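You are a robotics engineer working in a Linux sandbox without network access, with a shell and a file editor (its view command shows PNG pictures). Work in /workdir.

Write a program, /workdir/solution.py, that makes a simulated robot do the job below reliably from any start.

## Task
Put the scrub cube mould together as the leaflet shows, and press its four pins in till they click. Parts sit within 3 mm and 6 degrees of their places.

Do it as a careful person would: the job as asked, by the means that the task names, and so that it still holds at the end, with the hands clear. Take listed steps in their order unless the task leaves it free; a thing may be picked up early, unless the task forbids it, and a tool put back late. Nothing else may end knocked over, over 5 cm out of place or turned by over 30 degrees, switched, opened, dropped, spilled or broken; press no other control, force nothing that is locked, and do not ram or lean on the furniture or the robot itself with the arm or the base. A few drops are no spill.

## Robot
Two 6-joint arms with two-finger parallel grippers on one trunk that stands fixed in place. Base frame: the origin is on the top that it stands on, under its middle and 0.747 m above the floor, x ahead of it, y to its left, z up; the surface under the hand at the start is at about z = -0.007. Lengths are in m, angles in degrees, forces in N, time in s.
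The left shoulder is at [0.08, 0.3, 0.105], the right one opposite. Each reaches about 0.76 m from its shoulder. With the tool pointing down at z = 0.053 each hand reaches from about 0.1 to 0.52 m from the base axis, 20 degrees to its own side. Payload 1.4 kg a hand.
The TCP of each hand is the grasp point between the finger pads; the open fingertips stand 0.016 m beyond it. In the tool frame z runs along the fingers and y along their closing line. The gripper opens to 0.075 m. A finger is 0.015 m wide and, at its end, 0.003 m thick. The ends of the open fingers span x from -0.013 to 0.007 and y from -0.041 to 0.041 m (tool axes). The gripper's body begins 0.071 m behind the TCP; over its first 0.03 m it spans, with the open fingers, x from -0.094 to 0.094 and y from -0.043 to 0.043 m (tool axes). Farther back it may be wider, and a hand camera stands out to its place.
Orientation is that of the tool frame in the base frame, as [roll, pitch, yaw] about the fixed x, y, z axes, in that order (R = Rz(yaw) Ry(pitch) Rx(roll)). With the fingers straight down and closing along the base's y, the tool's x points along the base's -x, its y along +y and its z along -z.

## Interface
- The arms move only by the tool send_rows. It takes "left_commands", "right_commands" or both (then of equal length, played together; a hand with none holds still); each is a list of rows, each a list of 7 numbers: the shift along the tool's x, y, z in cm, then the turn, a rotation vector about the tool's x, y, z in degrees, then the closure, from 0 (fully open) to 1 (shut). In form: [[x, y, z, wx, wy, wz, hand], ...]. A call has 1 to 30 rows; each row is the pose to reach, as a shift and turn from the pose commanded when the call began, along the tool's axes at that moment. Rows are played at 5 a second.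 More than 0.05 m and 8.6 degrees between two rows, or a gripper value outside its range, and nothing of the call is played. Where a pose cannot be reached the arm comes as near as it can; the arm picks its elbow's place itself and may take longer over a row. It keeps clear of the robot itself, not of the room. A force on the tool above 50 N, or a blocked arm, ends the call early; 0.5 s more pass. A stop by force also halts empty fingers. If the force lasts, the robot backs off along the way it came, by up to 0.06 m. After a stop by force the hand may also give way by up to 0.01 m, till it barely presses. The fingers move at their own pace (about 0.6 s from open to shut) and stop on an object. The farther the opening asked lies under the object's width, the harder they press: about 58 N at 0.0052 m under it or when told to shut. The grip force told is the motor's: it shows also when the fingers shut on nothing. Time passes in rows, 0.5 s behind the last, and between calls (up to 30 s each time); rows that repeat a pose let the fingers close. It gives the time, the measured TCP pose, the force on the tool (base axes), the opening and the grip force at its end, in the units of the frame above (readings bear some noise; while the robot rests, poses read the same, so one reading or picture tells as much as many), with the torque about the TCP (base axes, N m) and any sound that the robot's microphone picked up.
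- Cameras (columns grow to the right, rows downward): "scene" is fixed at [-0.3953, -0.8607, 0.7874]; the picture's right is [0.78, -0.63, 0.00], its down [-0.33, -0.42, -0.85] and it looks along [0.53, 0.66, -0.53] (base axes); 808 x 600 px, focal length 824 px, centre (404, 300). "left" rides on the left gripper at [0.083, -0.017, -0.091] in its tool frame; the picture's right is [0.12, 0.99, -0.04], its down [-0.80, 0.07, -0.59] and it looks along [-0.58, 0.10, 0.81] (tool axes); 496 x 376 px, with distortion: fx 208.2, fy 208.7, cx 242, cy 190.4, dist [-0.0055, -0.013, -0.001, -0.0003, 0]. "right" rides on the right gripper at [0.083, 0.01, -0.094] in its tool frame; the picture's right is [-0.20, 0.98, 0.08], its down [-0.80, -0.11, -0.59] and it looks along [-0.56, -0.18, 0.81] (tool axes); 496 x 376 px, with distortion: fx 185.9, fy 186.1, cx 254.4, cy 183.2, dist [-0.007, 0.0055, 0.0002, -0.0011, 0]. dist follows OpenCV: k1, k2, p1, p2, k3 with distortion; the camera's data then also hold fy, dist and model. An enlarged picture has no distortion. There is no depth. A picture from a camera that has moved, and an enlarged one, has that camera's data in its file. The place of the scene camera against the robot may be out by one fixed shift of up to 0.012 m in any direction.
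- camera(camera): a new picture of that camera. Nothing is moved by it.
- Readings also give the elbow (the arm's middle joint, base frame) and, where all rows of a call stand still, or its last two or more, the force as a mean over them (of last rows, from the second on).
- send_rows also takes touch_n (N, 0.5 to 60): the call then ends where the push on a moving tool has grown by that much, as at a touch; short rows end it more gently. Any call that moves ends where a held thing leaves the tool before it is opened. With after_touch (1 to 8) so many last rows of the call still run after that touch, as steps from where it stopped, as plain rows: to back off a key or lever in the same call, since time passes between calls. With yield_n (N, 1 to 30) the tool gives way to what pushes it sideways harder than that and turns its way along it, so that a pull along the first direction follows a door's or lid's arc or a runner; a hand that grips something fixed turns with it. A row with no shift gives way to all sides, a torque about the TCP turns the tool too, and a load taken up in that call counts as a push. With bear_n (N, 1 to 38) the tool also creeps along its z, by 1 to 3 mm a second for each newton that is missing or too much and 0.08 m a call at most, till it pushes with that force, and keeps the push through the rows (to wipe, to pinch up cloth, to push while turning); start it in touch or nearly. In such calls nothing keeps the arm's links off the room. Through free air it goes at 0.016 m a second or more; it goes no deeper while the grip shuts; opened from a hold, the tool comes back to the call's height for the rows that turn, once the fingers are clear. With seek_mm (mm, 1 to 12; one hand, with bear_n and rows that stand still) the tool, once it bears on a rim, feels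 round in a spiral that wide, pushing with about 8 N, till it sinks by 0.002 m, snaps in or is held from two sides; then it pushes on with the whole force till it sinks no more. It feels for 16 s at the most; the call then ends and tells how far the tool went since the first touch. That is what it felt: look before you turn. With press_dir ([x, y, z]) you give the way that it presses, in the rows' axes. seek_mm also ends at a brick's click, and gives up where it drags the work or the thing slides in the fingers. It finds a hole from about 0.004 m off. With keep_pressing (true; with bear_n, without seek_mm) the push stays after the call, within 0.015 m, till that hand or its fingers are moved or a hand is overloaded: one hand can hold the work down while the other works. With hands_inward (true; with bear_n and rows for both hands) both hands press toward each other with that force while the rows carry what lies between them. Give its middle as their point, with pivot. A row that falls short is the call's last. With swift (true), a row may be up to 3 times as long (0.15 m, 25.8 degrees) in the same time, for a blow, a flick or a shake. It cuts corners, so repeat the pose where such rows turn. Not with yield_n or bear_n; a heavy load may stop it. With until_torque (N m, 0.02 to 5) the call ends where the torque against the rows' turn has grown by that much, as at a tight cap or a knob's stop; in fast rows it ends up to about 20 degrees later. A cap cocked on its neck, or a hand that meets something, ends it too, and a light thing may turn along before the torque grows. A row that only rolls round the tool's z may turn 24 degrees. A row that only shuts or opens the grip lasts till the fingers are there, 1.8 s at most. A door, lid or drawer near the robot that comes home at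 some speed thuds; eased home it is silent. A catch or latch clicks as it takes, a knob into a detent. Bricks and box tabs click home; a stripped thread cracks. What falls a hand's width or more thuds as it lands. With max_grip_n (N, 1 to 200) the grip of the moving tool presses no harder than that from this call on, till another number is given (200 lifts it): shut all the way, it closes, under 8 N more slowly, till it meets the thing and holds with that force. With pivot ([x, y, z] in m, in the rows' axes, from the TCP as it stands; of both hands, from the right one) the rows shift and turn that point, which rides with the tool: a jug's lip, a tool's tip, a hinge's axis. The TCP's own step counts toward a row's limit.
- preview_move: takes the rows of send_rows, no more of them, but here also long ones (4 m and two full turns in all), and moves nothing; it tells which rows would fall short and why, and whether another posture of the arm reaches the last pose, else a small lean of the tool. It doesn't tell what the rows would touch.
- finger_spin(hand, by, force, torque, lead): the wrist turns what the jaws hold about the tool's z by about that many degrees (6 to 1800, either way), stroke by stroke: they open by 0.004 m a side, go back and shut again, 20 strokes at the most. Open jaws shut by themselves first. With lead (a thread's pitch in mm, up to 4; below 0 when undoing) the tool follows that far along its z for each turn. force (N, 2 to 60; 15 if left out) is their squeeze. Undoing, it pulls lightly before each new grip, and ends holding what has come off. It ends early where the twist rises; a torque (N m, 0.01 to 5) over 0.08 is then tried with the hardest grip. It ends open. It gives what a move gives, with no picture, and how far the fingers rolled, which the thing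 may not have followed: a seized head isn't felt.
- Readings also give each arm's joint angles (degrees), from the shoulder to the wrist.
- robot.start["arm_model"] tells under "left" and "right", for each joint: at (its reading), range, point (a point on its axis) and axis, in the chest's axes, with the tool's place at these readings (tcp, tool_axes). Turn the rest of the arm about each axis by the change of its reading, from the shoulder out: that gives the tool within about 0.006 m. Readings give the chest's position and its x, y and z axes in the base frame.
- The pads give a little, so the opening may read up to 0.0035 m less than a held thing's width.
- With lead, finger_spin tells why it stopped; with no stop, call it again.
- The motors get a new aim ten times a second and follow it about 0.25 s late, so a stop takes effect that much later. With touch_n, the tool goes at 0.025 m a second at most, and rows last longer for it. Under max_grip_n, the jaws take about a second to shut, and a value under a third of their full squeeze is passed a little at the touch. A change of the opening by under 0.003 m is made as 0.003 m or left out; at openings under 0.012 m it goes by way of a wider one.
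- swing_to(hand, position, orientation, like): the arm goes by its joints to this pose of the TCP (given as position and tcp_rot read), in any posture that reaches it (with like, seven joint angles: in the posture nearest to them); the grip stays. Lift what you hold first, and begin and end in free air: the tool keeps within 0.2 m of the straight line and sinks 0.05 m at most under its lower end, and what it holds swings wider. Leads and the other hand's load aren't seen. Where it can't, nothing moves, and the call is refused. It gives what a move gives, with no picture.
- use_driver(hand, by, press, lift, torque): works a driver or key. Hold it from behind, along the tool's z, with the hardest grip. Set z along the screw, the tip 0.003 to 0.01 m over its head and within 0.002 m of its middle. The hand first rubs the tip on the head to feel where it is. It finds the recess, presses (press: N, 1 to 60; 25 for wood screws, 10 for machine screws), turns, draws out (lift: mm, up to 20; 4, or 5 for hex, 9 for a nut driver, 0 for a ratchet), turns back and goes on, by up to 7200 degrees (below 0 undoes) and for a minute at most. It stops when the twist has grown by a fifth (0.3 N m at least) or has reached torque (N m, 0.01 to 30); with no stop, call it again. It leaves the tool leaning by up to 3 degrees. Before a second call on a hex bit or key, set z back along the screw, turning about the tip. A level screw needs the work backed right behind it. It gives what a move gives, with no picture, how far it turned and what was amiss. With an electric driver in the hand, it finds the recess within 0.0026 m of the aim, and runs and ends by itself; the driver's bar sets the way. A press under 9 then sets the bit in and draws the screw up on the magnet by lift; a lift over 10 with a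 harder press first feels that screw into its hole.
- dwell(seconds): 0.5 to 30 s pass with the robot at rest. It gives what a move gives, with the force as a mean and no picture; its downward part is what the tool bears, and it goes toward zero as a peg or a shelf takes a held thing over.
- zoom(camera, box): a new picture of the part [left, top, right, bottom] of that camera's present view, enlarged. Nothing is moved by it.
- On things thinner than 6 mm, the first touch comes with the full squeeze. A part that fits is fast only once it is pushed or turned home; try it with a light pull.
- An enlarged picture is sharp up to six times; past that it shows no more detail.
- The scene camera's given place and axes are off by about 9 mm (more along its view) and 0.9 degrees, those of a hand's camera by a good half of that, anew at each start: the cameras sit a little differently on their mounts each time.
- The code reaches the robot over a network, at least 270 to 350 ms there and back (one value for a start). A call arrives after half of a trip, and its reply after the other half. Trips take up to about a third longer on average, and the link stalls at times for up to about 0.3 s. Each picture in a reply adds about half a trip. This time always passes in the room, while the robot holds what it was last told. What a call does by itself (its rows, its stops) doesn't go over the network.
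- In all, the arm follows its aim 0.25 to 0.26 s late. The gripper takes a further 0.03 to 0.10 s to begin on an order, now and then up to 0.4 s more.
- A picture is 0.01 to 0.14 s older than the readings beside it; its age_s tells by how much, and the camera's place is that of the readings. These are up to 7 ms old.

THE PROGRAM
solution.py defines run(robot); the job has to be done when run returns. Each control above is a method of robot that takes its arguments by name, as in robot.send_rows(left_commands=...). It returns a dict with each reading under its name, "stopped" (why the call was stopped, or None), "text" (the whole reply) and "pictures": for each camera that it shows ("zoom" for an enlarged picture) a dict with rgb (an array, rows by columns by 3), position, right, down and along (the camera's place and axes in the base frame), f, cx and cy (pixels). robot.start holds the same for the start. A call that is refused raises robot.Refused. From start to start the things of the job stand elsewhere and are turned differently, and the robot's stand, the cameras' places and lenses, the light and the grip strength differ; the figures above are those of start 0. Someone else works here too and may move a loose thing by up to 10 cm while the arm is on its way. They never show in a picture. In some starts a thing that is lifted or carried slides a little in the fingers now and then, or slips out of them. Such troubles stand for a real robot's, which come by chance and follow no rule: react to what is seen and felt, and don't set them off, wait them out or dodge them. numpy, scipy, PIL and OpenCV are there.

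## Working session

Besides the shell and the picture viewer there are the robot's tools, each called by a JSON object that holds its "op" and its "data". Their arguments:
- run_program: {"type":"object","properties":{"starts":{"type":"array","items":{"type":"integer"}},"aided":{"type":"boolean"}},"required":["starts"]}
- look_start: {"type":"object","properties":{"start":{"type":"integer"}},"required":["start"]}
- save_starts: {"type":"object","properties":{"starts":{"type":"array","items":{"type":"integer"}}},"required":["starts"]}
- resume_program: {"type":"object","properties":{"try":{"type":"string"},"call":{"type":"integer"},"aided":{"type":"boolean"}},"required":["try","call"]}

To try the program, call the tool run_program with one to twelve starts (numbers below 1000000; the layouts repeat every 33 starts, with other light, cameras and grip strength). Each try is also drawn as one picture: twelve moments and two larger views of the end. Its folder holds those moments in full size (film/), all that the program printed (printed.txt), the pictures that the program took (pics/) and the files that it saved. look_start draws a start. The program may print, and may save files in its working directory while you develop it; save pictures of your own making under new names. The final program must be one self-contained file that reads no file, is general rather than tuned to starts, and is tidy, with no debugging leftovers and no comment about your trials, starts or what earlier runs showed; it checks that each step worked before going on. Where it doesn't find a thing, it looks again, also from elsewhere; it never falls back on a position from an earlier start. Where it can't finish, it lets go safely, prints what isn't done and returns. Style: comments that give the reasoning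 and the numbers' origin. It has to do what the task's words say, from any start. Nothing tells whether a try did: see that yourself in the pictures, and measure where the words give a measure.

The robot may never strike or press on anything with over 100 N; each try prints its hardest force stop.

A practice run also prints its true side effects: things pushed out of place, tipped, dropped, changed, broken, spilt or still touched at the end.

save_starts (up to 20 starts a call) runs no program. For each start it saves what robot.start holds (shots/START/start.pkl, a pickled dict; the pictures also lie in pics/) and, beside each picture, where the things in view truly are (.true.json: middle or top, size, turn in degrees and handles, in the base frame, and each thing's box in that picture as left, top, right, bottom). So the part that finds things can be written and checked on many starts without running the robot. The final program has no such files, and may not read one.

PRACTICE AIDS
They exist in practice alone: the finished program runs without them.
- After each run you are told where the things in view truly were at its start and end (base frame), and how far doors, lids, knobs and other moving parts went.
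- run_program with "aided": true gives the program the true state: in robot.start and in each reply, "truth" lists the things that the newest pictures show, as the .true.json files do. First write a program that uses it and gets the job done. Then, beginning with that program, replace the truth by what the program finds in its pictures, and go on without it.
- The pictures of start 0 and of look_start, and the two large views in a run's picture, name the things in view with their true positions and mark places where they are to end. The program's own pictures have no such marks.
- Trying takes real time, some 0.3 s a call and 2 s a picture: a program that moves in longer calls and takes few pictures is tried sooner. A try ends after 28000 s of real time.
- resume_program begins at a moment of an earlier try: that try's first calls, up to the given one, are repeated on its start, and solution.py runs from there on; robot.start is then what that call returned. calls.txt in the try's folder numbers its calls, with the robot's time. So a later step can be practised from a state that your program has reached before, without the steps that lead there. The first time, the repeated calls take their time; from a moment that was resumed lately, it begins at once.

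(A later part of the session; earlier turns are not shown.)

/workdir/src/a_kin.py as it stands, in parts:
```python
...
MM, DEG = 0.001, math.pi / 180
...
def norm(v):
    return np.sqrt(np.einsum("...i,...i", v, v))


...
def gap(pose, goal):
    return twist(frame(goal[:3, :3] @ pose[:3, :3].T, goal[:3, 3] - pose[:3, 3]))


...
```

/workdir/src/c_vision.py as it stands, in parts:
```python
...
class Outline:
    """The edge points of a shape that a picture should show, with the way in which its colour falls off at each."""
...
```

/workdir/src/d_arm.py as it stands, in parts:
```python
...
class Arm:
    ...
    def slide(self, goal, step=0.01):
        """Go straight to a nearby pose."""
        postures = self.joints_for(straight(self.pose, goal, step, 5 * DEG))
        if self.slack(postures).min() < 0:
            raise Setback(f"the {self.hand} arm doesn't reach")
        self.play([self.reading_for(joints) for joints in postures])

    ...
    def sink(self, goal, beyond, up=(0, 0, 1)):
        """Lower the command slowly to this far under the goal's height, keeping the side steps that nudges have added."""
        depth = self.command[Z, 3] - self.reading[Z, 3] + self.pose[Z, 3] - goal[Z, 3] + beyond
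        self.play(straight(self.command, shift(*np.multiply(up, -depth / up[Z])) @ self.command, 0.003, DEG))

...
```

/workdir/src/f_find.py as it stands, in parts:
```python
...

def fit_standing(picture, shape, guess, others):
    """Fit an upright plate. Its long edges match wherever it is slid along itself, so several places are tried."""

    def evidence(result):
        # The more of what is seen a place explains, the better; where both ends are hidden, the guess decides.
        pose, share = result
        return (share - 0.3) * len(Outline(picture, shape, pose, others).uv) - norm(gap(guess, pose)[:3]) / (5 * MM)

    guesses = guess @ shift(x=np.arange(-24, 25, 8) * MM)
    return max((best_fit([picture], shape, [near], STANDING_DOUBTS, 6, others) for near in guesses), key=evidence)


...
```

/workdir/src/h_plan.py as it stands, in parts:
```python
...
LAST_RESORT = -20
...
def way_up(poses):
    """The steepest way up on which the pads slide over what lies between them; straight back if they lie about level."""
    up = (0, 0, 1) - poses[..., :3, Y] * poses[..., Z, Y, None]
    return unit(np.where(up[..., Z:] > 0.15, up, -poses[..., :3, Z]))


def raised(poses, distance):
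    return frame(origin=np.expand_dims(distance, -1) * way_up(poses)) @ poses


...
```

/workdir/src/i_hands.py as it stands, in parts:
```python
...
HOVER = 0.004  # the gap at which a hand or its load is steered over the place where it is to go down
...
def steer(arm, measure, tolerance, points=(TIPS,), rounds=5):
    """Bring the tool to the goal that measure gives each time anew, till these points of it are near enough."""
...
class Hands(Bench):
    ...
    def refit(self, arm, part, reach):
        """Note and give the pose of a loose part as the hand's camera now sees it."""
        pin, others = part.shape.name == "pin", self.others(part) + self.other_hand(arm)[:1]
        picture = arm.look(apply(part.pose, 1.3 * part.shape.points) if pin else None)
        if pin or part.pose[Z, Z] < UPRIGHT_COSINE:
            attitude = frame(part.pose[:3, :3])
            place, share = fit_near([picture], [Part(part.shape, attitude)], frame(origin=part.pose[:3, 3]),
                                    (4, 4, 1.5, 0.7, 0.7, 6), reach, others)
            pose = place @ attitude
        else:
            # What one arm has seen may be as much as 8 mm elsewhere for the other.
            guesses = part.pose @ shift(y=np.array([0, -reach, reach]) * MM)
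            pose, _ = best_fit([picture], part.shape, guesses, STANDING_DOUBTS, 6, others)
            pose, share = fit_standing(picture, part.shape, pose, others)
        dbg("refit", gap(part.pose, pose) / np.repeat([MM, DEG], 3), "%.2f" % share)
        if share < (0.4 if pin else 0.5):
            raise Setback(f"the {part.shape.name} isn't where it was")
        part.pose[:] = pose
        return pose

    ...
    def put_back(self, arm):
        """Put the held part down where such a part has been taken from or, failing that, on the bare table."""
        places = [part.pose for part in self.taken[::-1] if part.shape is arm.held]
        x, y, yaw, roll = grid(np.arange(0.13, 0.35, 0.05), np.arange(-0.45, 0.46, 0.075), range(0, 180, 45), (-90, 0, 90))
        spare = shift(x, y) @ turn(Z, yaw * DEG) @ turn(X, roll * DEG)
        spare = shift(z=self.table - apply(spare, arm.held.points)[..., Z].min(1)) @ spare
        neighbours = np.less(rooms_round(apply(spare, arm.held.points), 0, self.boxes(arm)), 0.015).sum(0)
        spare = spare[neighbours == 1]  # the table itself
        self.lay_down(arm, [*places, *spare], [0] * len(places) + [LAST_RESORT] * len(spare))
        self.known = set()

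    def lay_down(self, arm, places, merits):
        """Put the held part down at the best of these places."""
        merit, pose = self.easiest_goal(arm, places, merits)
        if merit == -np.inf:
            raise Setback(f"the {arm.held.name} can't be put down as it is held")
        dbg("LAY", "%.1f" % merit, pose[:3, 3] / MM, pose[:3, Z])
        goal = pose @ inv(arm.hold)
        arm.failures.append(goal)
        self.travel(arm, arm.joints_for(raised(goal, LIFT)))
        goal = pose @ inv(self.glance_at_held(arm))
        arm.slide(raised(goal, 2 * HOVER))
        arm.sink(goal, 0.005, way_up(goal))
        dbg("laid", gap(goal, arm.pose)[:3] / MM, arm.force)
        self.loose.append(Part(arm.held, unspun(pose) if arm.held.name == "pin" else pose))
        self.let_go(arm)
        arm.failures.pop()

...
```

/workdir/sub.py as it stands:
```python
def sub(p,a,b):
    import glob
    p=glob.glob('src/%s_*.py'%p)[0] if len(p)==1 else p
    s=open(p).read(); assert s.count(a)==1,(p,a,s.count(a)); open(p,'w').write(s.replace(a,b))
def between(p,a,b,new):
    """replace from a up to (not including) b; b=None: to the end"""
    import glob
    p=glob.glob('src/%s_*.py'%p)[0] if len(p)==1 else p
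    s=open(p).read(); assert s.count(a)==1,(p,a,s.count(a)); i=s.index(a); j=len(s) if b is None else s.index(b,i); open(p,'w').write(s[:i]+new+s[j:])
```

```bash
cd /workdir && cat > _e.py <<'E'
from sub import *
sub('f','''def fit_standing(picture, shape, guess, others):
''','''def fit_standing(picture, shape, guess, others, doubt=5 * MM):
''')
sub('f','''        # The more of what is seen a place explains, the better; where both ends are hidden, the guess decides.
        pose, share = result
        return (share - 0.3) * len(Outline(picture, shape, pose, others).uv) - norm(gap(guess, pose)[:3]) / (5 * MM)
''','''        # Edge points that are found speak for a place, those missed against it; where both ends are hidden, the guess decides.
        pose, share = result
        return (share - 0.5) * len(Outline(picture, shape, pose, others).uv) - norm(gap(guess, pose)[:3]) / doubt
''')
sub('i','fit_standing(picture, part.shape, pose, others)','fit_standing(picture, part.shape, pose, others, doubt=MM)')
sub('i','''[0] * len(places) + [LAST_RESORT] * len(spare))''','''[*-np.arange(len(places)), *[LAST_RESORT] * len(spare)])''')
sub('i','''        arm.slide(raised(goal, 2 * HOVER))
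        arm.sink(goal, 0.005, way_up(goal))''','''        # The pegs that hold a plate in its tray are 12 mm high.
        steer(arm, lambda: raised(goal, 0.012 + HOVER), 1 * MM, rounds=1 if arm.held.name == "pin" else 4)
        arm.sink(goal, 0.005, way_up(goal))''')
E
python3 _e.py; rm _e.py; cat src/b_shapes.py; cat build.sh; cat exp/e31.py
```

```text
# ---------------------------------------------------------------- the kit

# Sizes in mm of a kit of scale 1, measured on enlarged pictures; a kit's own scale is found at run time.
# Base: origin in the middle of its top, x along the grooves. Plate: origin in the middle of its foot, x along it.
BASE_HALF = (108.4, 105.4)
BASE_HEIGHT = 18.0
GROOVE_DEPTH = 10.0
CHAMFER = 1.1
GROOVES = [(-63.3, 10.7), (-20.1, 4.7), (20.1, 4.7), (63.3, 10.7)]  # middle, width
GROOVE_HALF_LENGTH = 99.0
HOLE = (83.4, 88.4)
HOLE_RADIUS = 4.4
NOTCH_DEPTH = 18.3
LEAD_IN = (1.6, 4.0)
UP_NOTCHES = [(-83.4, 11.4), (-40.2, 5.4), (0.0, 5.4), (40.2, 5.4), (83.4, 11.4)]
DOWN_NOTCHES = [(-63.3, 11.2), (-20.1, 5.2), (20.1, 5.2), (63.3, 11.2)]
EAR = (101.4, 10.0, 10.0)  # outer end, half width, height
# Pin: origin in the middle of its head, z toward the head's top. Profiles are given as (radius, z).
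HEAD_RADIUS, HEAD_HALF, SHAFT_RADIUS, PIN_TIP = 9.03, 15.6, 4.0, -35.6
PIN_HEAD = [(7.7, -HEAD_HALF), (HEAD_RADIUS, -13.8), (HEAD_RADIUS, 12.4), (7.1, HEAD_HALF)]
PIN_SHAFT = [(2.5, PIN_TIP), (SHAFT_RADIUS, -32.6), (SHAFT_RADIUS, -HEAD_HALF)]
PIN_PROUD = 10.0  # how far above its place a pin rests before it is pressed
TRAY = (116.5, 118.5, 5.0, 10.0)  # half length, half width, heights of the floor and the rim
LEFT, RIGHT = 1, -1  # the long plates and the pins come on the left tray, the cross parts on the right one
TRAY_SLOTS = {LEFT: (-40.0, 3.0, 46.0, 89.0), RIGHT: (-90.0, -47.0, -4.0, 40.0, 88.5)}
RACK = (-88.0, 96.0, 11.0, 29.0)  # middle, half length, half width, top
RACK_HOLES = (-75.0, -25.0, 25.0, 75.0)
# In the leaflet's order: colour, half length, thickness, height, whether the notches open upward, whether it has ears.
PLATES = {"side wall": ("purple", 98.4, 10.0, 46.2, True, False), "long divider": ("green", 98.4, 4.0, 46.2, True, False),
          "end wall": ("blue", 75.3, 10.0, 36.2, False, True), "cross divider": ("yellow", 75.3, 4.0, 36.2, False, False)}


class Shape:
    """Points along a part's edges, each with the two faces that meet there; boxes that fill it; hulls that hold it."""

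    def __init__(self, name, colour, scale):
        self.name, self.colour, self.unit = name, colour, scale * MM
        self.rows, self.boxes, self.hulls = [], [], []

    def edge(self, a, b, n1, n2, convex=True, spacing=2.5):
        a, b, n1, n2 = (np.array(v, float) for v in (a, b, n1, n2))
        n1, n2, along = unit(n1), unit(n2), unit(b - a)
        sign = -1.0 if convex else 1.0
        into1, into2 = sign * unit(n2 - n1 * (n1 @ n2)), sign * unit(n1 - n2 * (n1 @ n2))
        count = max(1, round(norm(b - a) / spacing))
        for k in range(count):
            self.rows.append([(a + (b - a) * (k + 0.5) / count) * self.unit, along, n1, n2, into1, into2])

    def prism(self, outline, half):
        """A plate with this anticlockwise x-z outline, from y = -half to half."""
        outline = np.array(outline, float)
        steps = np.roll(outline, -1, 0) - outline
        normals = [(dz, 0, -dx) for dx, dz in steps]
        for i, (x, z) in enumerate(outline):
            x2, z2 = outline[i] + steps[i]
            for side in (-1, 1):
                self.edge((x, side * half, z), (x2, side * half, z2), normals[i], (0, side, 0))
            convex = steps[i - 1][0] * steps[i][1] > steps[i - 1][1] * steps[i][0]
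            self.edge((x, 0.7 - half, z), (x, half - 0.7, z), normals[i - 1], normals[i], convex, 1.0)

    def mouth(self, corners, top, spacing=2.5):
        """A chamfered opening in a top face; corners run anticlockwise round its bore."""
        for a, b in zip(corners, np.roll(corners, -1, 0)):
            inward = unit([a[1] - b[1], b[0] - a[0], 0])
            slope = inward + (0, 0, 1)
            self.edge((*a, top - CHAMFER), (*b, top - CHAMFER), slope, inward, True, spacing)
            self.edge((*a, top) - CHAMFER * inward, (*b, top) - CHAMFER * inward, (0, 0, 1), slope, True, spacing)

    def hole(self, x, y, top):
        turn = np.linspace(0, 2 * np.pi, 20, endpoint=False)
        self.mouth(np.c_[x + HOLE_RADIUS * np.cos(turn), y + HOLE_RADIUS * np.sin(turn)], top)

    def finish(self):
        self.points, self.along, self.n1, self.n2, self.into1, self.into2 = np.reshape(self.rows, (-1, 6, 3)).swapaxes(0, 1)
        self.boxes, self.hulls = (np.reshape(boxes, (-1, 2, 3)) * self.unit for boxes in (self.boxes, self.hulls))
        return self


def base_shape(scale):
    shape = Shape("base", "white", scale)
    a, b = BASE_HALF
    for side in (-1, 1):
        shape.edge((-a, side * b, 0), (a, side * b, 0), (0, 0, 1), (0, side, 0))
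        shape.edge((side * a, -b, 0), (side * a, b, 0), (0, 0, 1), (side, 0, 0))
        for other in (-1, 1):
            shape.hole(side * HOLE[0], other * HOLE[1], 0)
    for y, width in GROOVES:
        shape.mouth(np.array([(-1, -1), (1, -1), (1, 1), (-1, 1)]) * (GROOVE_HALF_LENGTH, width / 2) + (0, y), 0, 3.5)
    shape.boxes.append([(-a, -b, -BASE_HEIGHT), (a, b, -CHAMFER)])
    shape.hulls.append([(-a, -b, -BASE_HEIGHT), (a, b, 0)])
    return shape.finish()


def plate_shape(name, scale):
    colour, half_length, thickness, height, notches_up, ears = PLATES[name]
    shape = Shape(name, colour, scale)
    half = thickness / 2
    outline, left = [(-half_length, 0)], -half_length
    boxes = [(-half_length, half_length, NOTCH_DEPTH, height)]
    for x, width in UP_NOTCHES if notches_up else DOWN_NOTCHES:
        a, b = x - width / 2, x + width / 2
        outline += [(a - LEAD_IN[0], 0), (a, LEAD_IN[1]), (a, NOTCH_DEPTH), (b, NOTCH_DEPTH), (b, LEAD_IN[1]), (b + LEAD_IN[0], 0)]
        boxes += [(left, a, LEAD_IN[1], NOTCH_DEPTH + 1), (left + LEAD_IN[0], a - LEAD_IN[0], 0, NOTCH_DEPTH)]
        left = b
    boxes += [(left, half_length, LEAD_IN[1], NOTCH_DEPTH + 1), (left + LEAD_IN[0], half_length, 0, NOTCH_DEPTH)]
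    outline += [(half_length, 0), (half_length, height), (-half_length, height)]
    if notches_up:
        outline = [(x, height - z) for x, z in outline[::-1]]
        boxes = [(a, b, height - top, height - foot) for a, b, foot, top in boxes]
    shape.prism(outline, half)
    shape.boxes = [[(a, -half, foot), (b, half, top)] for a, b, foot, top in boxes]
    shape.hulls.append([(-half_length, -half, 0), (half_length, half, height)])
    if ears:
        for a, b in ((-EAR[0], -half_length), (half_length, EAR[0])):
            shape.prism([(a, 0), (b, 0), (b, EAR[2]), (a, EAR[2])], EAR[1])
            shape.hole(math.copysign(HOLE[1], a), 0, EAR[2])
            shape.boxes.append([(a, -EAR[1], 0), (b, EAR[1], EAR[2] - CHAMFER)])
            shape.hulls.append([(a, -EAR[1], 0), (b, EAR[1], EAR[2])])
    shape.half_length, shape.thickness, shape.height = np.array([half_length, thickness, height]) * shape.unit
    return shape.finish()


def pin_shape(scale):
    shape = Shape("pin", "red", scale)
    for profile in (PIN_HEAD, PIN_SHAFT):
        rim = [(r, 0, z) for r, z in profile]
        normals = [(0, 0, -1), *[(dz, 0, -dr) for dr, dz in np.diff(profile, axis=0)], (0, 0, 1)]
        for angle in np.arange(0, 360, 10) * DEG:
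            here, following = (apply(turn(Z, angle + step * DEG), rim) for step in (0, 10))
            before, after = (apply(turn(Z, angle + step * DEG), normals) for step in (-5, 5))
            for i in range(len(rim) - (profile is PIN_SHAFT)):
                shape.edge(here[i], following[i], after[i], after[i + 1], spacing=0.7)
            for i in range(1, len(rim)):
                shape.edge(here[i - 1], here[i], before[i], after[i], spacing=0.7)
    shape.boxes += [[(-x, -y, -14), (x, y, 12.4)] for x, y in ((6.2, 6.2), (8, 3.5), (3.5, 8))]
    shape.hulls += [[(-r, -r, foot), (r, r, HEAD_HALF)] for r, foot in ((8.5, -HEAD_HALF), (SHAFT_RADIUS, PIN_TIP))]
    shape.thickness = 2 * HEAD_RADIUS * shape.unit
    return shape.finish()


def tray_shape(scale, side):
    """A tray with its rim, the plates' holders and, on the left, the pins' rack; x runs along the plates."""
    shape = Shape("tray", "grey", scale)
    a, b, floor, rim = TRAY
    for sign, (z, up) in itertools.product((-1, 1), ((0, -1), (rim, 1))):
        shape.edge((10 - a, sign * b, z), (a - 10, sign * b, z), (0, 0, up), (0, sign, 0))
        shape.edge((sign * a, 10 - b, z), (sign * a, b - 10, z), (0, 0, up), (sign, 0, 0))
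    if side == LEFT:
        shape.boxes.append([(-RACK[1], RACK[0] - RACK[2], 0), (RACK[1], RACK[0] + RACK[2], RACK[3])])
    shape.hulls = [*shape.boxes, [(-a, -b, 0), (a, b, floor)], [(-a, -b, 0), (a, 4 - b, rim)], [(-a, b - 4, 0), (a, b, rim)],
                   [(-a, -b, 0), (4 - a, b, rim)], [(a - 4, -b, 0), (a, b, rim)]]
    shape.hulls += [[(x - 7, y - 8, 0), (x + 7, y + 8, 18)] for x in (-42, 42) for y in TRAY_SLOTS[side]]
    return shape.finish()


def fingertips_shape(width):
    """The ends of the two fingers as their own camera sees them, in the tool's frame."""
    shape = Shape("fingertips", "black", 1.0)
    for side in (-1, 1):
        y = side * width / 2 / MM
        shape.edge((7, y + side * 3.2, 14.5), (7, y + side * 6.8, -6), (1, 0, 0), (0, side, 0.15), spacing=1.5)
        shape.edge((7, y + side, 16), (7, y + side * 2, 16), (1, 0, 0), (0, 0, 1), spacing=0.2)
        shape.edge((5, y, 15.5), (-3, y, 15.5), (0, -side, 0), (0, 0, 1), spacing=1.0)
        shape.edge((-6.3, y, 13), (-21.7, y, -6), (0, -side, 0), (-1, 0, 1), spacing=1.7)
    return shape.finish()


def hand_shape():
    """Boxes round a hand and its wrist, in the tool's frame, with 10 mm to spare for the arms' disagreement."""
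    shape = Shape("hand", None, 1.0)
    shape.boxes = shape.hulls = [[(-35, -40, -12), (17, 40, 26)], [(-65, -48, -35), (17, 48, -12)],
                                 [(-102, -60, -130), (21, 60, -35)], [(-10, -55, -300), (116, 55, -60)]]
    return shape.finish()


class Part(NamedTuple):
    shape: Shape
    pose: np.ndarray


def hulls_of(parts):
    return [(part.pose, low, high) for part in parts for low, high in part.shape.hulls]
#!/bin/bash
# usage: build.sh file1 file2 ... -> dev solution.py with logger
cat "$@" src/z_log.py > solution.py && python3 -m py_compile solution.py


def run(robot):
    rng = np.random.default_rng(int(abs(robot.start["left_position"][0] + robot.start["right_position"][2] * 7) * 1e5))
    drops = set(rng.choice(9, 2, replace=False) + 1)

    class Faulty(Job):
        def place(self, arm, seat):
            if len(self.built) in drops:
                drops.remove(len(self.built))
                self.park(self.other(arm))
                way = route(arm, arm.joints_for(shift(z=LIFT) @ self.base @ seat @ inv(arm.hold)), self.boxes(arm))
                way = np.concatenate([arm.steps(a, b) for a, b in zip([arm.joints] + way, way)])
                cmds = np.array([arm.reading_for(j) for j in (*way[:17], *[way[:17][-1]] * 3)])
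                steps = twist(inv(arm.command) @ cmds)
                at = rng.integers(0, len(cmds) - 3)
                rows = np.c_[steps[:, :3] * 100, steps[:, 3:] / DEG, np.where(np.arange(len(cmds)) >= at, 0.8, 1)]
                arm.read(robot.send_rows(**{arm.hand + "_commands": rows.tolist()}))
                arm.command = None
                dbg("INJECTED DROP", arm.held.name, at, len(cmds))
                arm.set_opening(0.0)
                check_grip(arm)
            super().place(arm, seat)

        def next_step(self):
            return None if not drops and not self.unchecked and len(self.built) > last else super().next_step()

    last = max(drops) + (max(drops) in (1, 3, 5, 7, 8))
    job = Faulty(robot)
    try:
        job.work()
        print("Done")
    except (Setback, robot.Refused) as setback:
        print(f"Not done, as {setback}. Not in place: {job.missing()}.")
    job.leave()
```

```bash
cd /workdir && ./build.sh src/[a-y]_*.py && python3 exp/fake.py 3 2>&1 | tail -5; df -h /workdir | tail -1
```

```text
MOVE pin left -6.4 [228.2 451.9   5.5] lean 62 w 19 [0. 0.] [ 87.7 -93.   37.4] [ 0.5 -0.  -0.9]
MOVE pin left -16.8 [124.4 237.    7.8] lean 105 w 8 [  0. -30.] [-457.1  -17.2   -9.4] [-0.1  0.3 -0.9]
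MOVE pin left -4.5 [303.7 475.4   5.5] lean 58 w 19 [0. 0.] [-87.7 -93.   37.4] [ 0.5 -0.  -0.8]
3 calls 219 rows 1672
38s
/dev/vda        252G  6.6G   75G   9% /
```

{"op": "run_program", "data": {"starts": [22,23,24,25,26,28,30,32,36,37,43,46], "aided": true}}

```text
start 22: the program ran to its end; ended at 1600 s after 679 calls; force stops 0; side effects: none; picture: runs/027_start22/film.png
truly, at the start (base frame, m): side wall middle [0.379, 0.235, 0.022], turned -95.0 degrees; side wall middle [0.419, 0.231, 0.022], turned 85.0 degrees; long divider middle [0.299, 0.242, 0.022], turned -95.0 degrees; long divider middle [0.339, 0.238, 0.022], turned -95.0 degrees; end wall middle [0.327, -0.302, 0.017], turned 92.0 degrees; end wall middle [0.372, -0.3, 0.017], turned 92.0 degrees; cross divider middle [0.222, -0.295, 0.017], turned 90.0 degrees; cross divider middle [0.246, -0.306, 0.017], turned 92.0 degrees; cross divider middle [0.286, -0.304, 0.017], turned 92.0 degrees; locking pin middle [0.2, 0.328, 0.004], turned 170.0 degrees; locking pin middle [0.238, 0.282, 0.024], turned -75.0 degrees; locking pin middle [0.252, 0.222, 0.028], turned 113.0 degrees; mould side tray middle [0.336, 0.239, 0.009], turned -95.0 degrees; mould end tray middle [0.29, -0.304, 0.004], turned -88.0 degrees; ribbon reel middle [0.546, -0.476, 0.01], turned -108.0 degrees; card pack middle [0.639, -0.346, 0.011], turned -109.0 degrees
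truly, at the end (base frame, m): side wall middle [0.244, -0.009, 0.024], turned -95.0 degrees; side wall middle [0.361, -0.019, 0.024], turned 85.0 degrees; long divider middle [0.284, -0.012, 0.024], turned 85.0 degrees; long divider middle [0.321, -0.016, 0.024], turned 85.0 degrees; end wall middle [0.309, 0.063, 0.029], turned -5.0 degrees; end wall middle [0.296, -0.091, 0.029], turned -5.0 degrees; cross divider middle [0.299, -0.051, 0.029], turned -5.0 degrees; cross divider middle [0.302, -0.014, 0.029], turned -5.0 degrees; locking pin middle [0.121, 0.367, 0.004], turned 162.0 degrees; locking pin middle [0.227, 0.07, 0.028], turned 104.0 degrees; locking pin middle [0.377, -0.099, 0.028], turned 180.0 degrees; mould end tray middle [0.29, -0.304, 0.004], turned -88.0 degrees; mould side tray middle [0.336, 0.238, 0.009], turned -95.0 degrees

start 23: the program ran to its end; ended at 1123 s after 551 calls; force stops 0; side effects: none; picture: runs/027_start23/film.png
truly, at the start (base frame, m): side wall middle [0.364, 0.315, 0.023], turned -91.0 degrees; side wall middle [0.407, 0.314, 0.023], turned 89.0 degrees; long divider middle [0.278, 0.316, 0.023], turned -91.0 degrees; long divider middle [0.321, 0.315, 0.023], turned -91.0 degrees; end wall middle [0.353, -0.237, 0.018], turned 78.0 degrees; end wall middle [0.4, -0.248, 0.018], turned 78.0 degrees; cross divider middle [0.226, -0.209, 0.018], turned 78.0 degrees; cross divider middle [0.268, -0.218, 0.018], turned 78.0 degrees; cross divider middle [0.31, -0.228, 0.018], turned 78.0 degrees; locking pin middle [0.192, 0.435, 0.004], turned 165.0 degrees; locking pin middle [0.174, 0.316, 0.004], turned 121.0 degrees; locking pin middle [0.229, 0.242, 0.03], turned -91.0 degrees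; mould side tray middle [0.318, 0.316, 0.01], turned -91.0 degrees; mould end tray middle [0.314, -0.229, 0.005], turned -102.0 degrees; card pack middle [0.629, -0.253, 0.011], turned -91.0 degrees; mould base middle [0.302, 0.061, 0.004], turned -91.0 degrees
truly, at the end (base frame, m): side wall middle [0.365, 0.06, 0.026], turned 89.0 degrees; side wall middle [0.239, 0.062, 0.026], turned -91.0 degrees; long divider middle [0.282, 0.061, 0.026], turned -91.0 degrees; long divider middle [0.322, 0.06, 0.026], turned 89.0 degrees; end wall middle [0.304, 0.144, 0.031], turned -1.0 degrees; end wall middle [0.301, -0.022, 0.031], turned -1.0 degrees; cross divider middle [0.302, 0.021, 0.031], turned -1.0 degrees; cross divider middle [0.303, 0.061, 0.031], turned -1.0 degrees; cross divider middle [0.303, 0.1, 0.031], turned -1.0 degrees; locking pin middle [0.392, 0.142, 0.03], turned -153.0 degrees; locking pin middle [0.213, -0.021, 0.03], turned -138.0 degrees; locking pin middle [0.216, 0.145, 0.03], turned 158.0 degrees; locking pin middle [0.389, -0.024, 0.03], turned -124.0 degrees; mould side tray middle [0.318, 0.316, 0.01], turned -91.0 degrees; mould end tray middle [0.315, -0.229, 0.005], turned -102.0 degrees

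start 24: the program ran to its end; ended at 2279 s after 901 calls; force stops 0; side effects: mould pin2 on the floor; picture: runs/027_start24/film.png
truly, at the start (base frame, m): side wall middle [0.346, 0.471, 0.028], turned -90.0 degrees; side wall middle [0.391, 0.471, 0.028], turned 89.0 degrees; long divider middle [0.256, 0.472, 0.028], turned -90.0 degrees; long divider middle [0.301, 0.471, 0.028], turned -90.0 degrees; end wall middle [0.321, -0.085, 0.023], turned 87.0 degrees; end wall middle [0.371, -0.088, 0.023], turned 87.0 degrees; cross divider middle [0.185, -0.079, 0.023], turned 87.0 degrees; cross divider middle [0.21, -0.095, 0.023], turned 81.0 degrees; cross divider middle [0.275, -0.083, 0.023], turned 87.0 degrees; locking pin middle [0.234, 0.487, 0.014], turned -5.0 degrees; locking pin middle [0.187, 0.5, 0.034], turned -102.0 degrees; locking pin middle [0.131, 0.494, 0.008], turned -33.0 degrees; locking pin middle [0.206, 0.393, 0.035], turned -90.0 degrees; mould side tray middle [0.298, 0.471, 0.014], turned -90.0 degrees; ribbon reel middle [0.552, -0.201, 0.013], turned -42.0 degrees; twine spool middle [0.647, -0.285, 0.044], turned -90.0 degrees
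truly, at the end (base frame, m): side wall middle [0.219, 0.217, 0.031], turned 90.0 degrees; side wall middle [0.351, 0.217, 0.031], turned -90.0 degrees; long divider middle [0.306, 0.217, 0.031], turned 90.0 degrees; long divider middle [0.264, 0.217, 0.031], turned 90.0 degrees; end wall middle [0.286, 0.304, 0.037], turned 180.0 degrees; end wall middle [0.285, 0.13, 0.037], turned 180.0 degrees; cross divider middle [0.286, 0.258, 0.037], turned 180.0 degrees; cross divider middle [0.285, 0.217, 0.037], turned 180.0 degrees; cross divider middle [0.286, 0.175, 0.037], turned 180.0 degrees; locking pin middle [0.234, 0.487, 0.014], turned -5.0 degrees; locking pin middle [0.166, 0.513, 0.012], turned 180.0 degrees; locking pin middle [0.129, 0.681, -0.731], turned 101.0 degrees; locking pin middle [0.206, 0.393, 0.035], turned -90.0 degrees; mould side tray middle [0.298, 0.471, 0.014], turned -90.0 degrees; mould base middle [0.285, 0.217, 0.008], turned -90.0 degrees

start 25: the program ran to its end; ended at 1163 s after 633 calls; force stops 0; side effects: none; picture: runs/027_start25/film.png
truly, at the start (base frame, m): side wall middle [0.373, 0.279, 0.019], turned -92.0 degrees; side wall middle [0.415, 0.277, 0.019], turned 88.0 degrees; long divider middle [0.289, 0.282, 0.019], turned -92.0 degrees; long divider middle [0.331, 0.28, 0.019], turned -92.0 degrees; end wall middle [0.321, -0.258, 0.014], turned 84.0 degrees; end wall middle [0.367, -0.263, 0.014], turned 84.0 degrees; cross divider middle [0.195, -0.244, 0.014], turned 84.0 degrees; cross divider middle [0.236, -0.249, 0.014], turned 70.0 degrees; cross divider middle [0.294, -0.236, 0.014], turned 80.0 degrees; locking pin middle [0.297, 0.402, 0.005], turned 122.0 degrees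; locking pin middle [0.243, 0.308, 0.026], turned 142.0 degrees; locking pin middle [0.193, 0.288, 0.0], turned -151.0 degrees; locking pin middle [0.239, 0.21, 0.026], turned -92.0 degrees; mould side tray middle [0.328, 0.28, 0.006], turned -92.0 degrees; mould end tray middle [0.282, -0.254, 0.001], turned -96.0 degrees; ribbon reel middle [0.583, -0.411, 0.006], turned -107.0 degrees
truly, at the end (base frame, m): side wall middle [0.245, 0.028, 0.022], turned 88.0 degrees; side wall middle [0.368, 0.024, 0.022], turned -92.0 degrees; long divider middle [0.287, 0.027, 0.022], turned -92.0 degrees; long divider middle [0.326, 0.025, 0.022], turned 88.0 degrees; end wall middle [0.31, 0.107, 0.027], turned -2.0 degrees; end wall middle [0.304, -0.055, 0.027], turned -2.0 degrees; cross divider middle [0.305, -0.013, 0.027], turned -2.0 degrees; cross divider middle [0.308, 0.065, 0.027], turned -2.0 degrees; cross divider middle [0.307, 0.026, 0.027], turned -2.0 degrees; locking pin middle [0.217, -0.052, 0.026], turned 115.0 degrees; locking pin middle [0.395, 0.104, 0.026], turned 130.0 degrees; locking pin middle [0.223, 0.11, 0.026], turned 148.0 degrees; locking pin middle [0.389, -0.058, 0.026], turned -170.0 degrees; mould side tray middle [0.33, 0.28, 0.006], turned -92.0 degrees; mould end tray middle [0.282, -0.254, 0.001], turned -96.0 degrees

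start 26: the program ran to its end; ended at 991 s after 521 calls; force stops 0; side effects: none; picture: runs/027_start26/film.png
truly, at the start (base frame, m): side wall middle [0.355, 0.446, 0.029], turned -90.0 degrees; side wall middle [0.4, 0.446, 0.029], turned 90.0 degrees; long divider middle [0.265, 0.446, 0.029], turned -90.0 degrees; long divider middle [0.31, 0.446, 0.029], turned -90.0 degrees; end wall middle [0.344, -0.105, 0.024], turned 84.0 degrees; end wall middle [0.393, -0.11, 0.024], turned 84.0 degrees; cross divider middle [0.208, -0.09, 0.024], turned 84.0 degrees; cross divider middle [0.271, -0.078, 0.024], turned 85.0 degrees; cross divider middle [0.298, -0.1, 0.024], turned 84.0 degrees; locking pin middle [0.214, 0.525, 0.036], turned 30.0 degrees; locking pin middle [0.232, 0.481, 0.035], turned -117.0 degrees; locking pin middle [0.139, 0.435, 0.009], turned 148.0 degrees; locking pin middle [0.214, 0.368, 0.036], turned -90.0 degrees; ribbon reel middle [0.578, -0.235, 0.013], turned -143.0 degrees; mould side tray middle [0.306, 0.446, 0.015], turned -90.0 degrees; mould end tray middle [0.302, -0.1, 0.01], turned -96.0 degrees
truly, at the end (base frame, m): side wall middle [0.36, 0.19, 0.032], turned 90.0 degrees; side wall middle [0.229, 0.191, 0.032], turned 90.0 degrees; long divider middle [0.315, 0.191, 0.032], turned 90.0 degrees; long divider middle [0.274, 0.191, 0.032], turned 90.0 degrees; end wall middle [0.295, 0.278, 0.037], turned 180.0 degrees; end wall middle [0.294, 0.104, 0.037], turned -1.0 degrees; cross divider middle [0.294, 0.233, 0.037], turned 180.0 degrees; cross divider middle [0.294, 0.191, 0.037], turned 180.0 degrees; cross divider middle [0.294, 0.149, 0.037], turned 180.0 degrees; locking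 pin middle [0.387, 0.277, 0.036], turned 19.0 degrees; locking pin middle [0.203, 0.278, 0.036], turned -104.0 degrees; locking pin middle [0.386, 0.103, 0.036], turned 17.0 degrees; locking pin middle [0.202, 0.105, 0.036], turned 155.0 degrees; mould side tray middle [0.306, 0.446, 0.015], turned -90.0 degrees; mould base middle [0.294, 0.191, 0.009], turned -90.0 degrees

start 28: the program ran to its end; ended at 1090 s after 553 calls; force stops 0; side effects: none; picture: runs/027_start28/film.png
truly, at the start (base frame, m): side wall middle [0.378, 0.262, 0.024], turned -94.0 degrees; side wall middle [0.418, 0.259, 0.024], turned 86.0 degrees; long divider middle [0.296, 0.268, 0.024], turned -94.0 degrees; long divider middle [0.337, 0.265, 0.024], turned -94.0 degrees; end wall middle [0.338, -0.256, 0.019], turned 83.0 degrees; end wall middle [0.383, -0.261, 0.019], turned 83.0 degrees; cross divider middle [0.23, -0.241, 0.019], turned 87.0 degrees; cross divider middle [0.256, -0.246, 0.019], turned 83.0 degrees; cross divider middle [0.284, -0.244, 0.019], turned 83.0 degrees; locking pin middle [0.262, 0.37, 0.012], turned -95.0 degrees; locking pin middle [0.253, 0.295, 0.03], turned -121.0 degrees; locking pin middle [0.276, 0.241, 0.01], turned 175.0 degrees; locking pin middle [0.246, 0.2, 0.03], turned -94.0 degrees; mould side tray middle [0.334, 0.265, 0.011], turned -94.0 degrees; mould end tray middle [0.3, -0.252, 0.006], turned -97.0 degrees; ribbon reel middle [0.565, -0.412, 0.011], turned -75.0 degrees
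truly, at the end (base frame, m): side wall middle [0.363, 0.008, 0.026], turned 86.0 degrees; side wall middle [0.244, 0.016, 0.026], turned -94.0 degrees; long divider middle [0.285, 0.013, 0.026], turned 86.0 degrees; long divider middle [0.323, 0.011, 0.026], turned 86.0 degrees; end wall middle [0.309, 0.09, 0.031], turned -4.0 degrees; end wall middle [0.298, -0.067, 0.031], turned -4.0 degrees; cross divider middle [0.301, -0.026, 0.031], turned -4.0 degrees; cross divider middle [0.306, 0.05, 0.031], turned -4.0 degrees; cross divider middle [0.304, 0.012, 0.031], turned -4.0 degrees; locking pin middle [0.215, -0.061, 0.03], turned -100.0 degrees; locking pin middle [0.381, -0.073, 0.03], turned 176.0 degrees; locking pin middle [0.226, 0.096, 0.03], turned 152.0 degrees; locking pin middle [0.392, 0.084, 0.03], turned -75.0 degrees; mould side tray middle [0.334, 0.265, 0.011], turned -94.0 degrees; mould end tray middle [0.3, -0.252, 0.006], turned -97.0 degrees

start 30: the program ran to its end; ended at 1758 s after 754 calls; force stops 0; side effects: none; picture: runs/027_start30/film.png
truly, at the start (base frame, m): side wall middle [0.301, 0.483, 0.018], turned -84.0 degrees; side wall middle [0.343, 0.487, 0.018], turned 96.0 degrees; long divider middle [0.215, 0.474, 0.018], turned -84.0 degrees; long divider middle [0.258, 0.479, 0.018], turned -84.0 degrees; end wall middle [0.346, -0.053, 0.013], turned 97.0 degrees; end wall middle [0.394, -0.047, 0.013], turned 97.0 degrees; cross divider middle [0.218, -0.068, 0.013], turned 97.0 degrees; cross divider middle [0.276, -0.059, 0.013], turned 93.0 degrees; cross divider middle [0.303, -0.058, 0.013], turned 97.0 degrees; locking pin middle [0.143, 0.538, 0.024], turned -48.0 degrees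; locking pin middle [0.177, 0.635, -0.001], turned -93.0 degrees; locking pin middle [0.113, 0.471, -0.001], turned 136.0 degrees; locking pin middle [0.175, 0.395, 0.024], turned -84.0 degrees; mould side tray middle [0.255, 0.478, 0.005], turned -84.0 degrees; ribbon reel middle [0.615, -0.162, 0.004], turned -58.0 degrees; mould end tray middle [0.307, -0.057, 0.0], turned -83.0 degrees
truly, at the end (base frame, m): side wall middle [0.207, 0.217, 0.021], turned 96.0 degrees; side wall middle [0.332, 0.23, 0.021], turned -84.0 degrees; long divider middle [0.289, 0.226, 0.021], turned 96.0 degrees; long divider middle [0.249, 0.221, 0.021], turned 96.0 degrees; end wall middle [0.261, 0.306, 0.026], turned -174.0 degrees; end wall middle [0.278, 0.141, 0.026], turned -174.0 degrees; cross divider middle [0.265, 0.263, 0.026], turned -174.0 degrees; cross divider middle [0.27, 0.223, 0.026], turned -174.0 degrees; cross divider middle [0.274, 0.184, 0.026], turned -174.0 degrees; locking pin middle [0.19, 0.132, 0.025], turned -64.0 degrees; locking pin middle [0.178, 0.642, -0.001], turned -93.0 degrees; locking pin middle [0.365, 0.15, 0.025], turned 180.0 degrees; locking pin middle [0.173, 0.297, 0.025], turned -49.0 degrees; mould side tray middle [0.314, 0.515, 0.005], turned -91.0 degrees; mould base middle [0.269, 0.224, -0.001], turned -84.0 degrees

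start 32: the program ran to its end; ended at 3741 s after 1532 calls; force stops 0; side effects: none; picture: runs/027_start32/film.png
truly, at the start (base frame, m): side wall middle [0.366, 0.346, 0.024], turned -94.0 degrees; side wall middle [0.406, 0.343, 0.024], turned 86.0 degrees; long divider middle [0.284, 0.352, 0.024], turned -94.0 degrees; long divider middle [0.325, 0.349, 0.024], turned -94.0 degrees; end wall middle [0.312, -0.185, 0.019], turned 85.0 degrees; end wall middle [0.357, -0.189, 0.019], turned 85.0 degrees; cross divider middle [0.188, -0.175, 0.019], turned 85.0 degrees; cross divider middle [0.229, -0.178, 0.019], turned 85.0 degrees; cross divider middle [0.255, -0.174, 0.019], turned 80.0 degrees; locking pin middle [0.318, 0.47, 0.009], turned 54.0 degrees; locking pin middle [0.249, 0.459, 0.016], turned -112.0 degrees; locking pin middle [0.205, 0.373, 0.01], turned -179.0 degrees; locking pin middle [0.233, 0.285, 0.03], turned -94.0 degrees; mould side tray middle [0.322, 0.349, 0.011], turned -94.0 degrees; ribbon reel middle [0.557, -0.36, 0.012], turned -87.0 degrees; mould end tray middle [0.274, -0.182, 0.006], turned -95.0 degrees
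truly, at the end (base frame, m): side wall middle [0.231, 0.101, 0.027], turned 86.0 degrees; side wall middle [0.35, 0.091, 0.027], turned -94.0 degrees; long divider middle [0.272, 0.098, 0.027], turned 86.0 degrees; long divider middle [0.31, 0.095, 0.027], turned 86.0 degrees; end wall middle [0.297, 0.175, 0.032], turned 176.0 degrees; end wall middle [0.284, 0.017, 0.032], turned -4.0 degrees; cross divider middle [0.288, 0.058, 0.032], turned -4.0 degrees; cross divider middle [0.291, 0.096, 0.032], turned -4.0 degrees; cross divider middle [0.294, 0.134, 0.032], turned 176.0 degrees; locking pin middle [0.368, 0.011, 0.03], turned -126.0 degrees; locking pin middle [0.249, 0.459, 0.016], turned -112.0 degrees; locking pin middle [0.204, 0.373, 0.01], turned -175.0 degrees; locking pin middle [0.233, 0.285, 0.03], turned -94.0 degrees; mould side tray middle [0.322, 0.349, 0.011], turned -94.0 degrees; mould end tray middle [0.273, -0.182, 0.006], turned -95.0 degrees

start 36: the program ran to its end; ended at 1565 s after 719 calls; force stops 0; side effects: none; picture: runs/027_start36/film.png
truly, at the start (base frame, m): side wall middle [0.305, 0.277, 0.026], turned -84.0 degrees; side wall middle [0.35, 0.281, 0.026], turned 96.0 degrees; long divider middle [0.215, 0.268, 0.026], turned -84.0 degrees; long divider middle [0.26, 0.272, 0.026], turned -84.0 degrees; end wall middle [0.347, -0.229, 0.02], turned 97.0 degrees; end wall middle [0.397, -0.222, 0.02], turned 97.0 degrees; cross divider middle [0.211, -0.247, 0.02], turned 97.0 degrees; cross divider middle [0.256, -0.241, 0.02], turned 97.0 degrees; cross divider middle [0.301, -0.235, 0.02], turned 97.0 degrees; locking pin middle [0.211, 0.407, 0.009], turned 171.0 degrees;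 locking pin middle [0.128, 0.228, 0.01], turned -179.0 degrees; locking pin middle [0.172, 0.184, 0.033], turned -84.0 degrees; mould end tray middle [0.305, -0.234, 0.006], turned -83.0 degrees; mould side tray middle [0.257, 0.272, 0.011], turned -84.0 degrees; mailer bundle middle [0.556, 0.45, 0.017], turned -83.0 degrees; card pack middle [0.635, -0.245, 0.013], turned -84.0 degrees
truly, at the end (base frame, m): side wall middle [0.337, 0.024, 0.029], turned 96.0 degrees; side wall middle [0.205, 0.01, 0.029], turned -84.0 degrees; long divider middle [0.292, 0.019, 0.029], turned -84.0 degrees; long divider middle [0.25, 0.015, 0.029], turned -84.0 degrees; end wall middle [0.262, 0.104, 0.034], turned 6.0 degrees; end wall middle [0.28, -0.07, 0.034], turned 6.0 degrees; cross divider middle [0.267, 0.059, 0.034], turned 6.0 degrees; cross divider middle [0.276, -0.025, 0.034], turned 6.0 degrees; cross divider middle [0.271, 0.017, 0.034], turned 6.0 degrees; locking pin middle [0.187, -0.08, 0.033], turned 123.0 degrees; locking pin middle [0.354, 0.114, 0.033], turned 10.0 degrees; locking pin middle [0.169, 0.095, 0.033], turned 79.0 degrees; locking pin middle [0.372, -0.061, 0.033], turned 1.0 degrees; mould side tray middle [0.257, 0.272, 0.011], turned -84.0 degrees; mould end tray middle [0.307, -0.234, 0.006], turned -82.0 degrees
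truly, parts that move: brown carton back bottom flap turns from 90 (shut) to 0 (open) degrees: 0 at the start, 0 to 0 on the way, 0 at the end

start 37: the program ran to its end; ended at 1136 s after 598 calls; force stops 0; side effects: none; picture: runs/027_start37/film.png
truly, at the start (base frame, m): side wall middle [0.377, 0.325, 0.025], turned -95.0 degrees; side wall middle [0.42, 0.322, 0.025], turned 85.0 degrees; long divider middle [0.29, 0.332, 0.025], turned -95.0 degrees; long divider middle [0.333, 0.329, 0.025], turned -95.0 degrees; end wall middle [0.338, -0.186, 0.02], turned 89.0 degrees; end wall middle [0.387, -0.186, 0.02], turned 89.0 degrees; cross divider middle [0.206, -0.184, 0.02], turned 89.0 degrees; cross divider middle [0.25, -0.185, 0.02], turned 89.0 degrees; cross divider middle [0.293, -0.185, 0.02], turned 89.0 degrees; locking pin middle [0.272, 0.359, 0.011], turned 165.0 degrees; locking pin middle [0.306, 0.508, 0.006], turned 52.0 degrees; locking pin middle [0.224, 0.33, 0.032], turned 56.0 degrees; locking pin middle [0.235, 0.26, 0.032], turned -95.0 degrees; mould side tray middle [0.33, 0.329, 0.012], turned -95.0 degrees; mould end tray middle [0.297, -0.185, 0.007], turned -91.0 degrees; card pack middle [0.601, -0.253, 0.014], turned -75.0 degrees
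truly, at the end (base frame, m): side wall middle [0.365, 0.07, 0.028], turned 87.0 degrees; side wall middle [0.237, 0.076, 0.028], turned -93.0 degrees; long divider middle [0.281, 0.074, 0.028], turned -92.0 degrees; long divider middle [0.321, 0.072, 0.028], turned 88.0 degrees; end wall middle [0.304, 0.157, 0.034], turned 178.0 degrees; end wall middle [0.297, -0.012, 0.034], turned -3.0 degrees; cross divider middle [0.303, 0.113, 0.034], turned 178.0 degrees; cross divider middle [0.299, 0.032, 0.034], turned -2.0 degrees; cross divider middle [0.301, 0.073, 0.034], turned -2.0 degrees; locking pin middle [0.208, -0.008, 0.032], turned 160.0 degrees; locking pin middle [0.394, 0.153, 0.032], turned -176.0 degrees; locking pin middle [0.215, 0.161, 0.032], turned -70.0 degrees; locking pin middle [0.387, -0.015, 0.032], turned -22.0 degrees; mould side tray middle [0.33, 0.329, 0.012], turned -95.0 degrees

start 43: the program ran to its end; ended at 1198 s after 668 calls; force stops 0; side effects: none; picture: runs/027_start43/film.png
truly, at the start (base frame, m): side wall middle [0.356, 0.382, 0.019], turned -90.0 degrees; side wall middle [0.398, 0.382, 0.019], turned 90.0 degrees; long divider middle [0.271, 0.382, 0.019], turned -90.0 degrees; long divider middle [0.313, 0.382, 0.019], turned -90.0 degrees; end wall middle [0.355, -0.133, 0.014], turned 81.0 degrees; end wall middle [0.402, -0.141, 0.014], turned 81.0 degrees; cross divider middle [0.228, -0.112, 0.014], turned 81.0 degrees; cross divider middle [0.27, -0.119, 0.014], turned 81.0 degrees; cross divider middle [0.312, -0.126, 0.014], turned 81.0 degrees; locking pin middle [0.204, 0.48, 0.008], turned -37.0 degrees; locking pin middle [0.246, 0.403, 0.021], turned 70.0 degrees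; locking pin middle [0.203, 0.365, 0.008], turned 0.0 degrees; locking pin middle [0.223, 0.308, 0.025], turned -90.0 degrees; mould side tray middle [0.31, 0.382, 0.005], turned -90.0 degrees; mould base middle [0.298, 0.127, 0.0], turned -90.0 degrees; ribbon reel middle [0.591, -0.289, 0.005], turned -103.0 degrees
truly, at the end (base frame, m): side wall middle [0.235, 0.127, 0.022], turned 90.0 degrees; side wall middle [0.36, 0.127, 0.022], turned -90.0 degrees; long divider middle [0.278, 0.128, 0.022], turned 90.0 degrees; long divider middle [0.317, 0.128, 0.022], turned -90.0 degrees; end wall middle [0.297, 0.209, 0.027], turned 180.0 degrees; end wall middle [0.297, 0.045, 0.027], turned 0.0 degrees; cross divider middle [0.298, 0.127, 0.027], turned -180.0 degrees; cross divider middle [0.298, 0.167, 0.027], turned 180.0 degrees; cross divider middle [0.298, 0.088, 0.027], turned 0.0 degrees; locking pin middle [0.385, 0.209, 0.025], turned 131.0 degrees; locking pin middle [0.385, 0.045, 0.025], turned 112.0 degrees; locking pin middle [0.21, 0.045, 0.025], turned -118.0 degrees; locking pin middle [0.211, 0.21, 0.025], turned -46.0 degrees; mould side tray middle [0.315, 0.381, 0.005], turned -90.0 degrees

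start 46: the program ran to its end; ended at 1402 s after 680 calls; force stops 0; side effects: none; picture: runs/027_start46/film.png
truly, at the start (base frame, m): side wall middle [0.309, 0.258, 0.022], turned -84.0 degrees; side wall middle [0.349, 0.262, 0.022], turned 96.0 degrees; long divider middle [0.228, 0.25, 0.022], turned -84.0 degrees; long divider middle [0.269, 0.254, 0.022], turned -84.0 degrees; end wall middle [0.372, -0.291, 0.017], turned 88.0 degrees; end wall middle [0.417, -0.293, 0.017], turned 88.0 degrees; cross divider middle [0.25, -0.286, 0.017], turned 88.0 degrees; cross divider middle [0.308, -0.279, 0.017], turned -93.0 degrees; cross divider middle [0.331, -0.289, 0.017], turned 88.0 degrees; locking pin middle [0.17, 0.366, 0.004], turned 94.0 degrees; locking pin middle [0.224, 0.374, 0.004], turned 16.0 degrees; locking pin middle [0.137, 0.226, 0.004], turned -100.0 degrees; locking pin middle [0.191, 0.175, 0.028], turned -84.0 degrees; mould end tray middle [0.335, -0.289, 0.005], turned -92.0 degrees; mould side tray middle [0.266, 0.253, 0.009], turned -84.0 degrees; mailer bundle middle [0.564, 0.419, 0.019], turned -80.0 degrees
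truly, at the end (base frame, m): side wall middle [0.231, -0.011, 0.025], turned 97.0 degrees; side wall middle [0.348, 0.002, 0.025], turned -83.0 degrees; long divider middle [0.271, -0.007, 0.025], turned -83.0 degrees; long divider middle [0.308, -0.002, 0.025], turned -83.0 degrees; end wall middle [0.299, -0.081, 0.029], turned 6.0 degrees; end wall middle [0.281, 0.073, 0.029], turned 6.0 degrees; cross divider middle [0.286, 0.033, 0.029], turned -173.0 degrees; cross divider middle [0.29, -0.004, 0.029], turned 6.0 degrees; cross divider middle [0.294, -0.042, 0.029], turned 6.0 degrees; locking pin middle [0.217, -0.091, 0.028], turned 167.0 degrees; locking pin middle [0.199, 0.064, 0.028], turned 68.0 degrees; locking pin middle [0.363, 0.082, 0.028], turned 179.0 degrees; locking pin middle [0.381, -0.072, 0.028], turned -152.0 degrees; mould side tray middle [0.267, 0.254, 0.009], turned -84.0 degrees; mould end tray middle [0.334, -0.289, 0.005], turned -92.0 degrees
```

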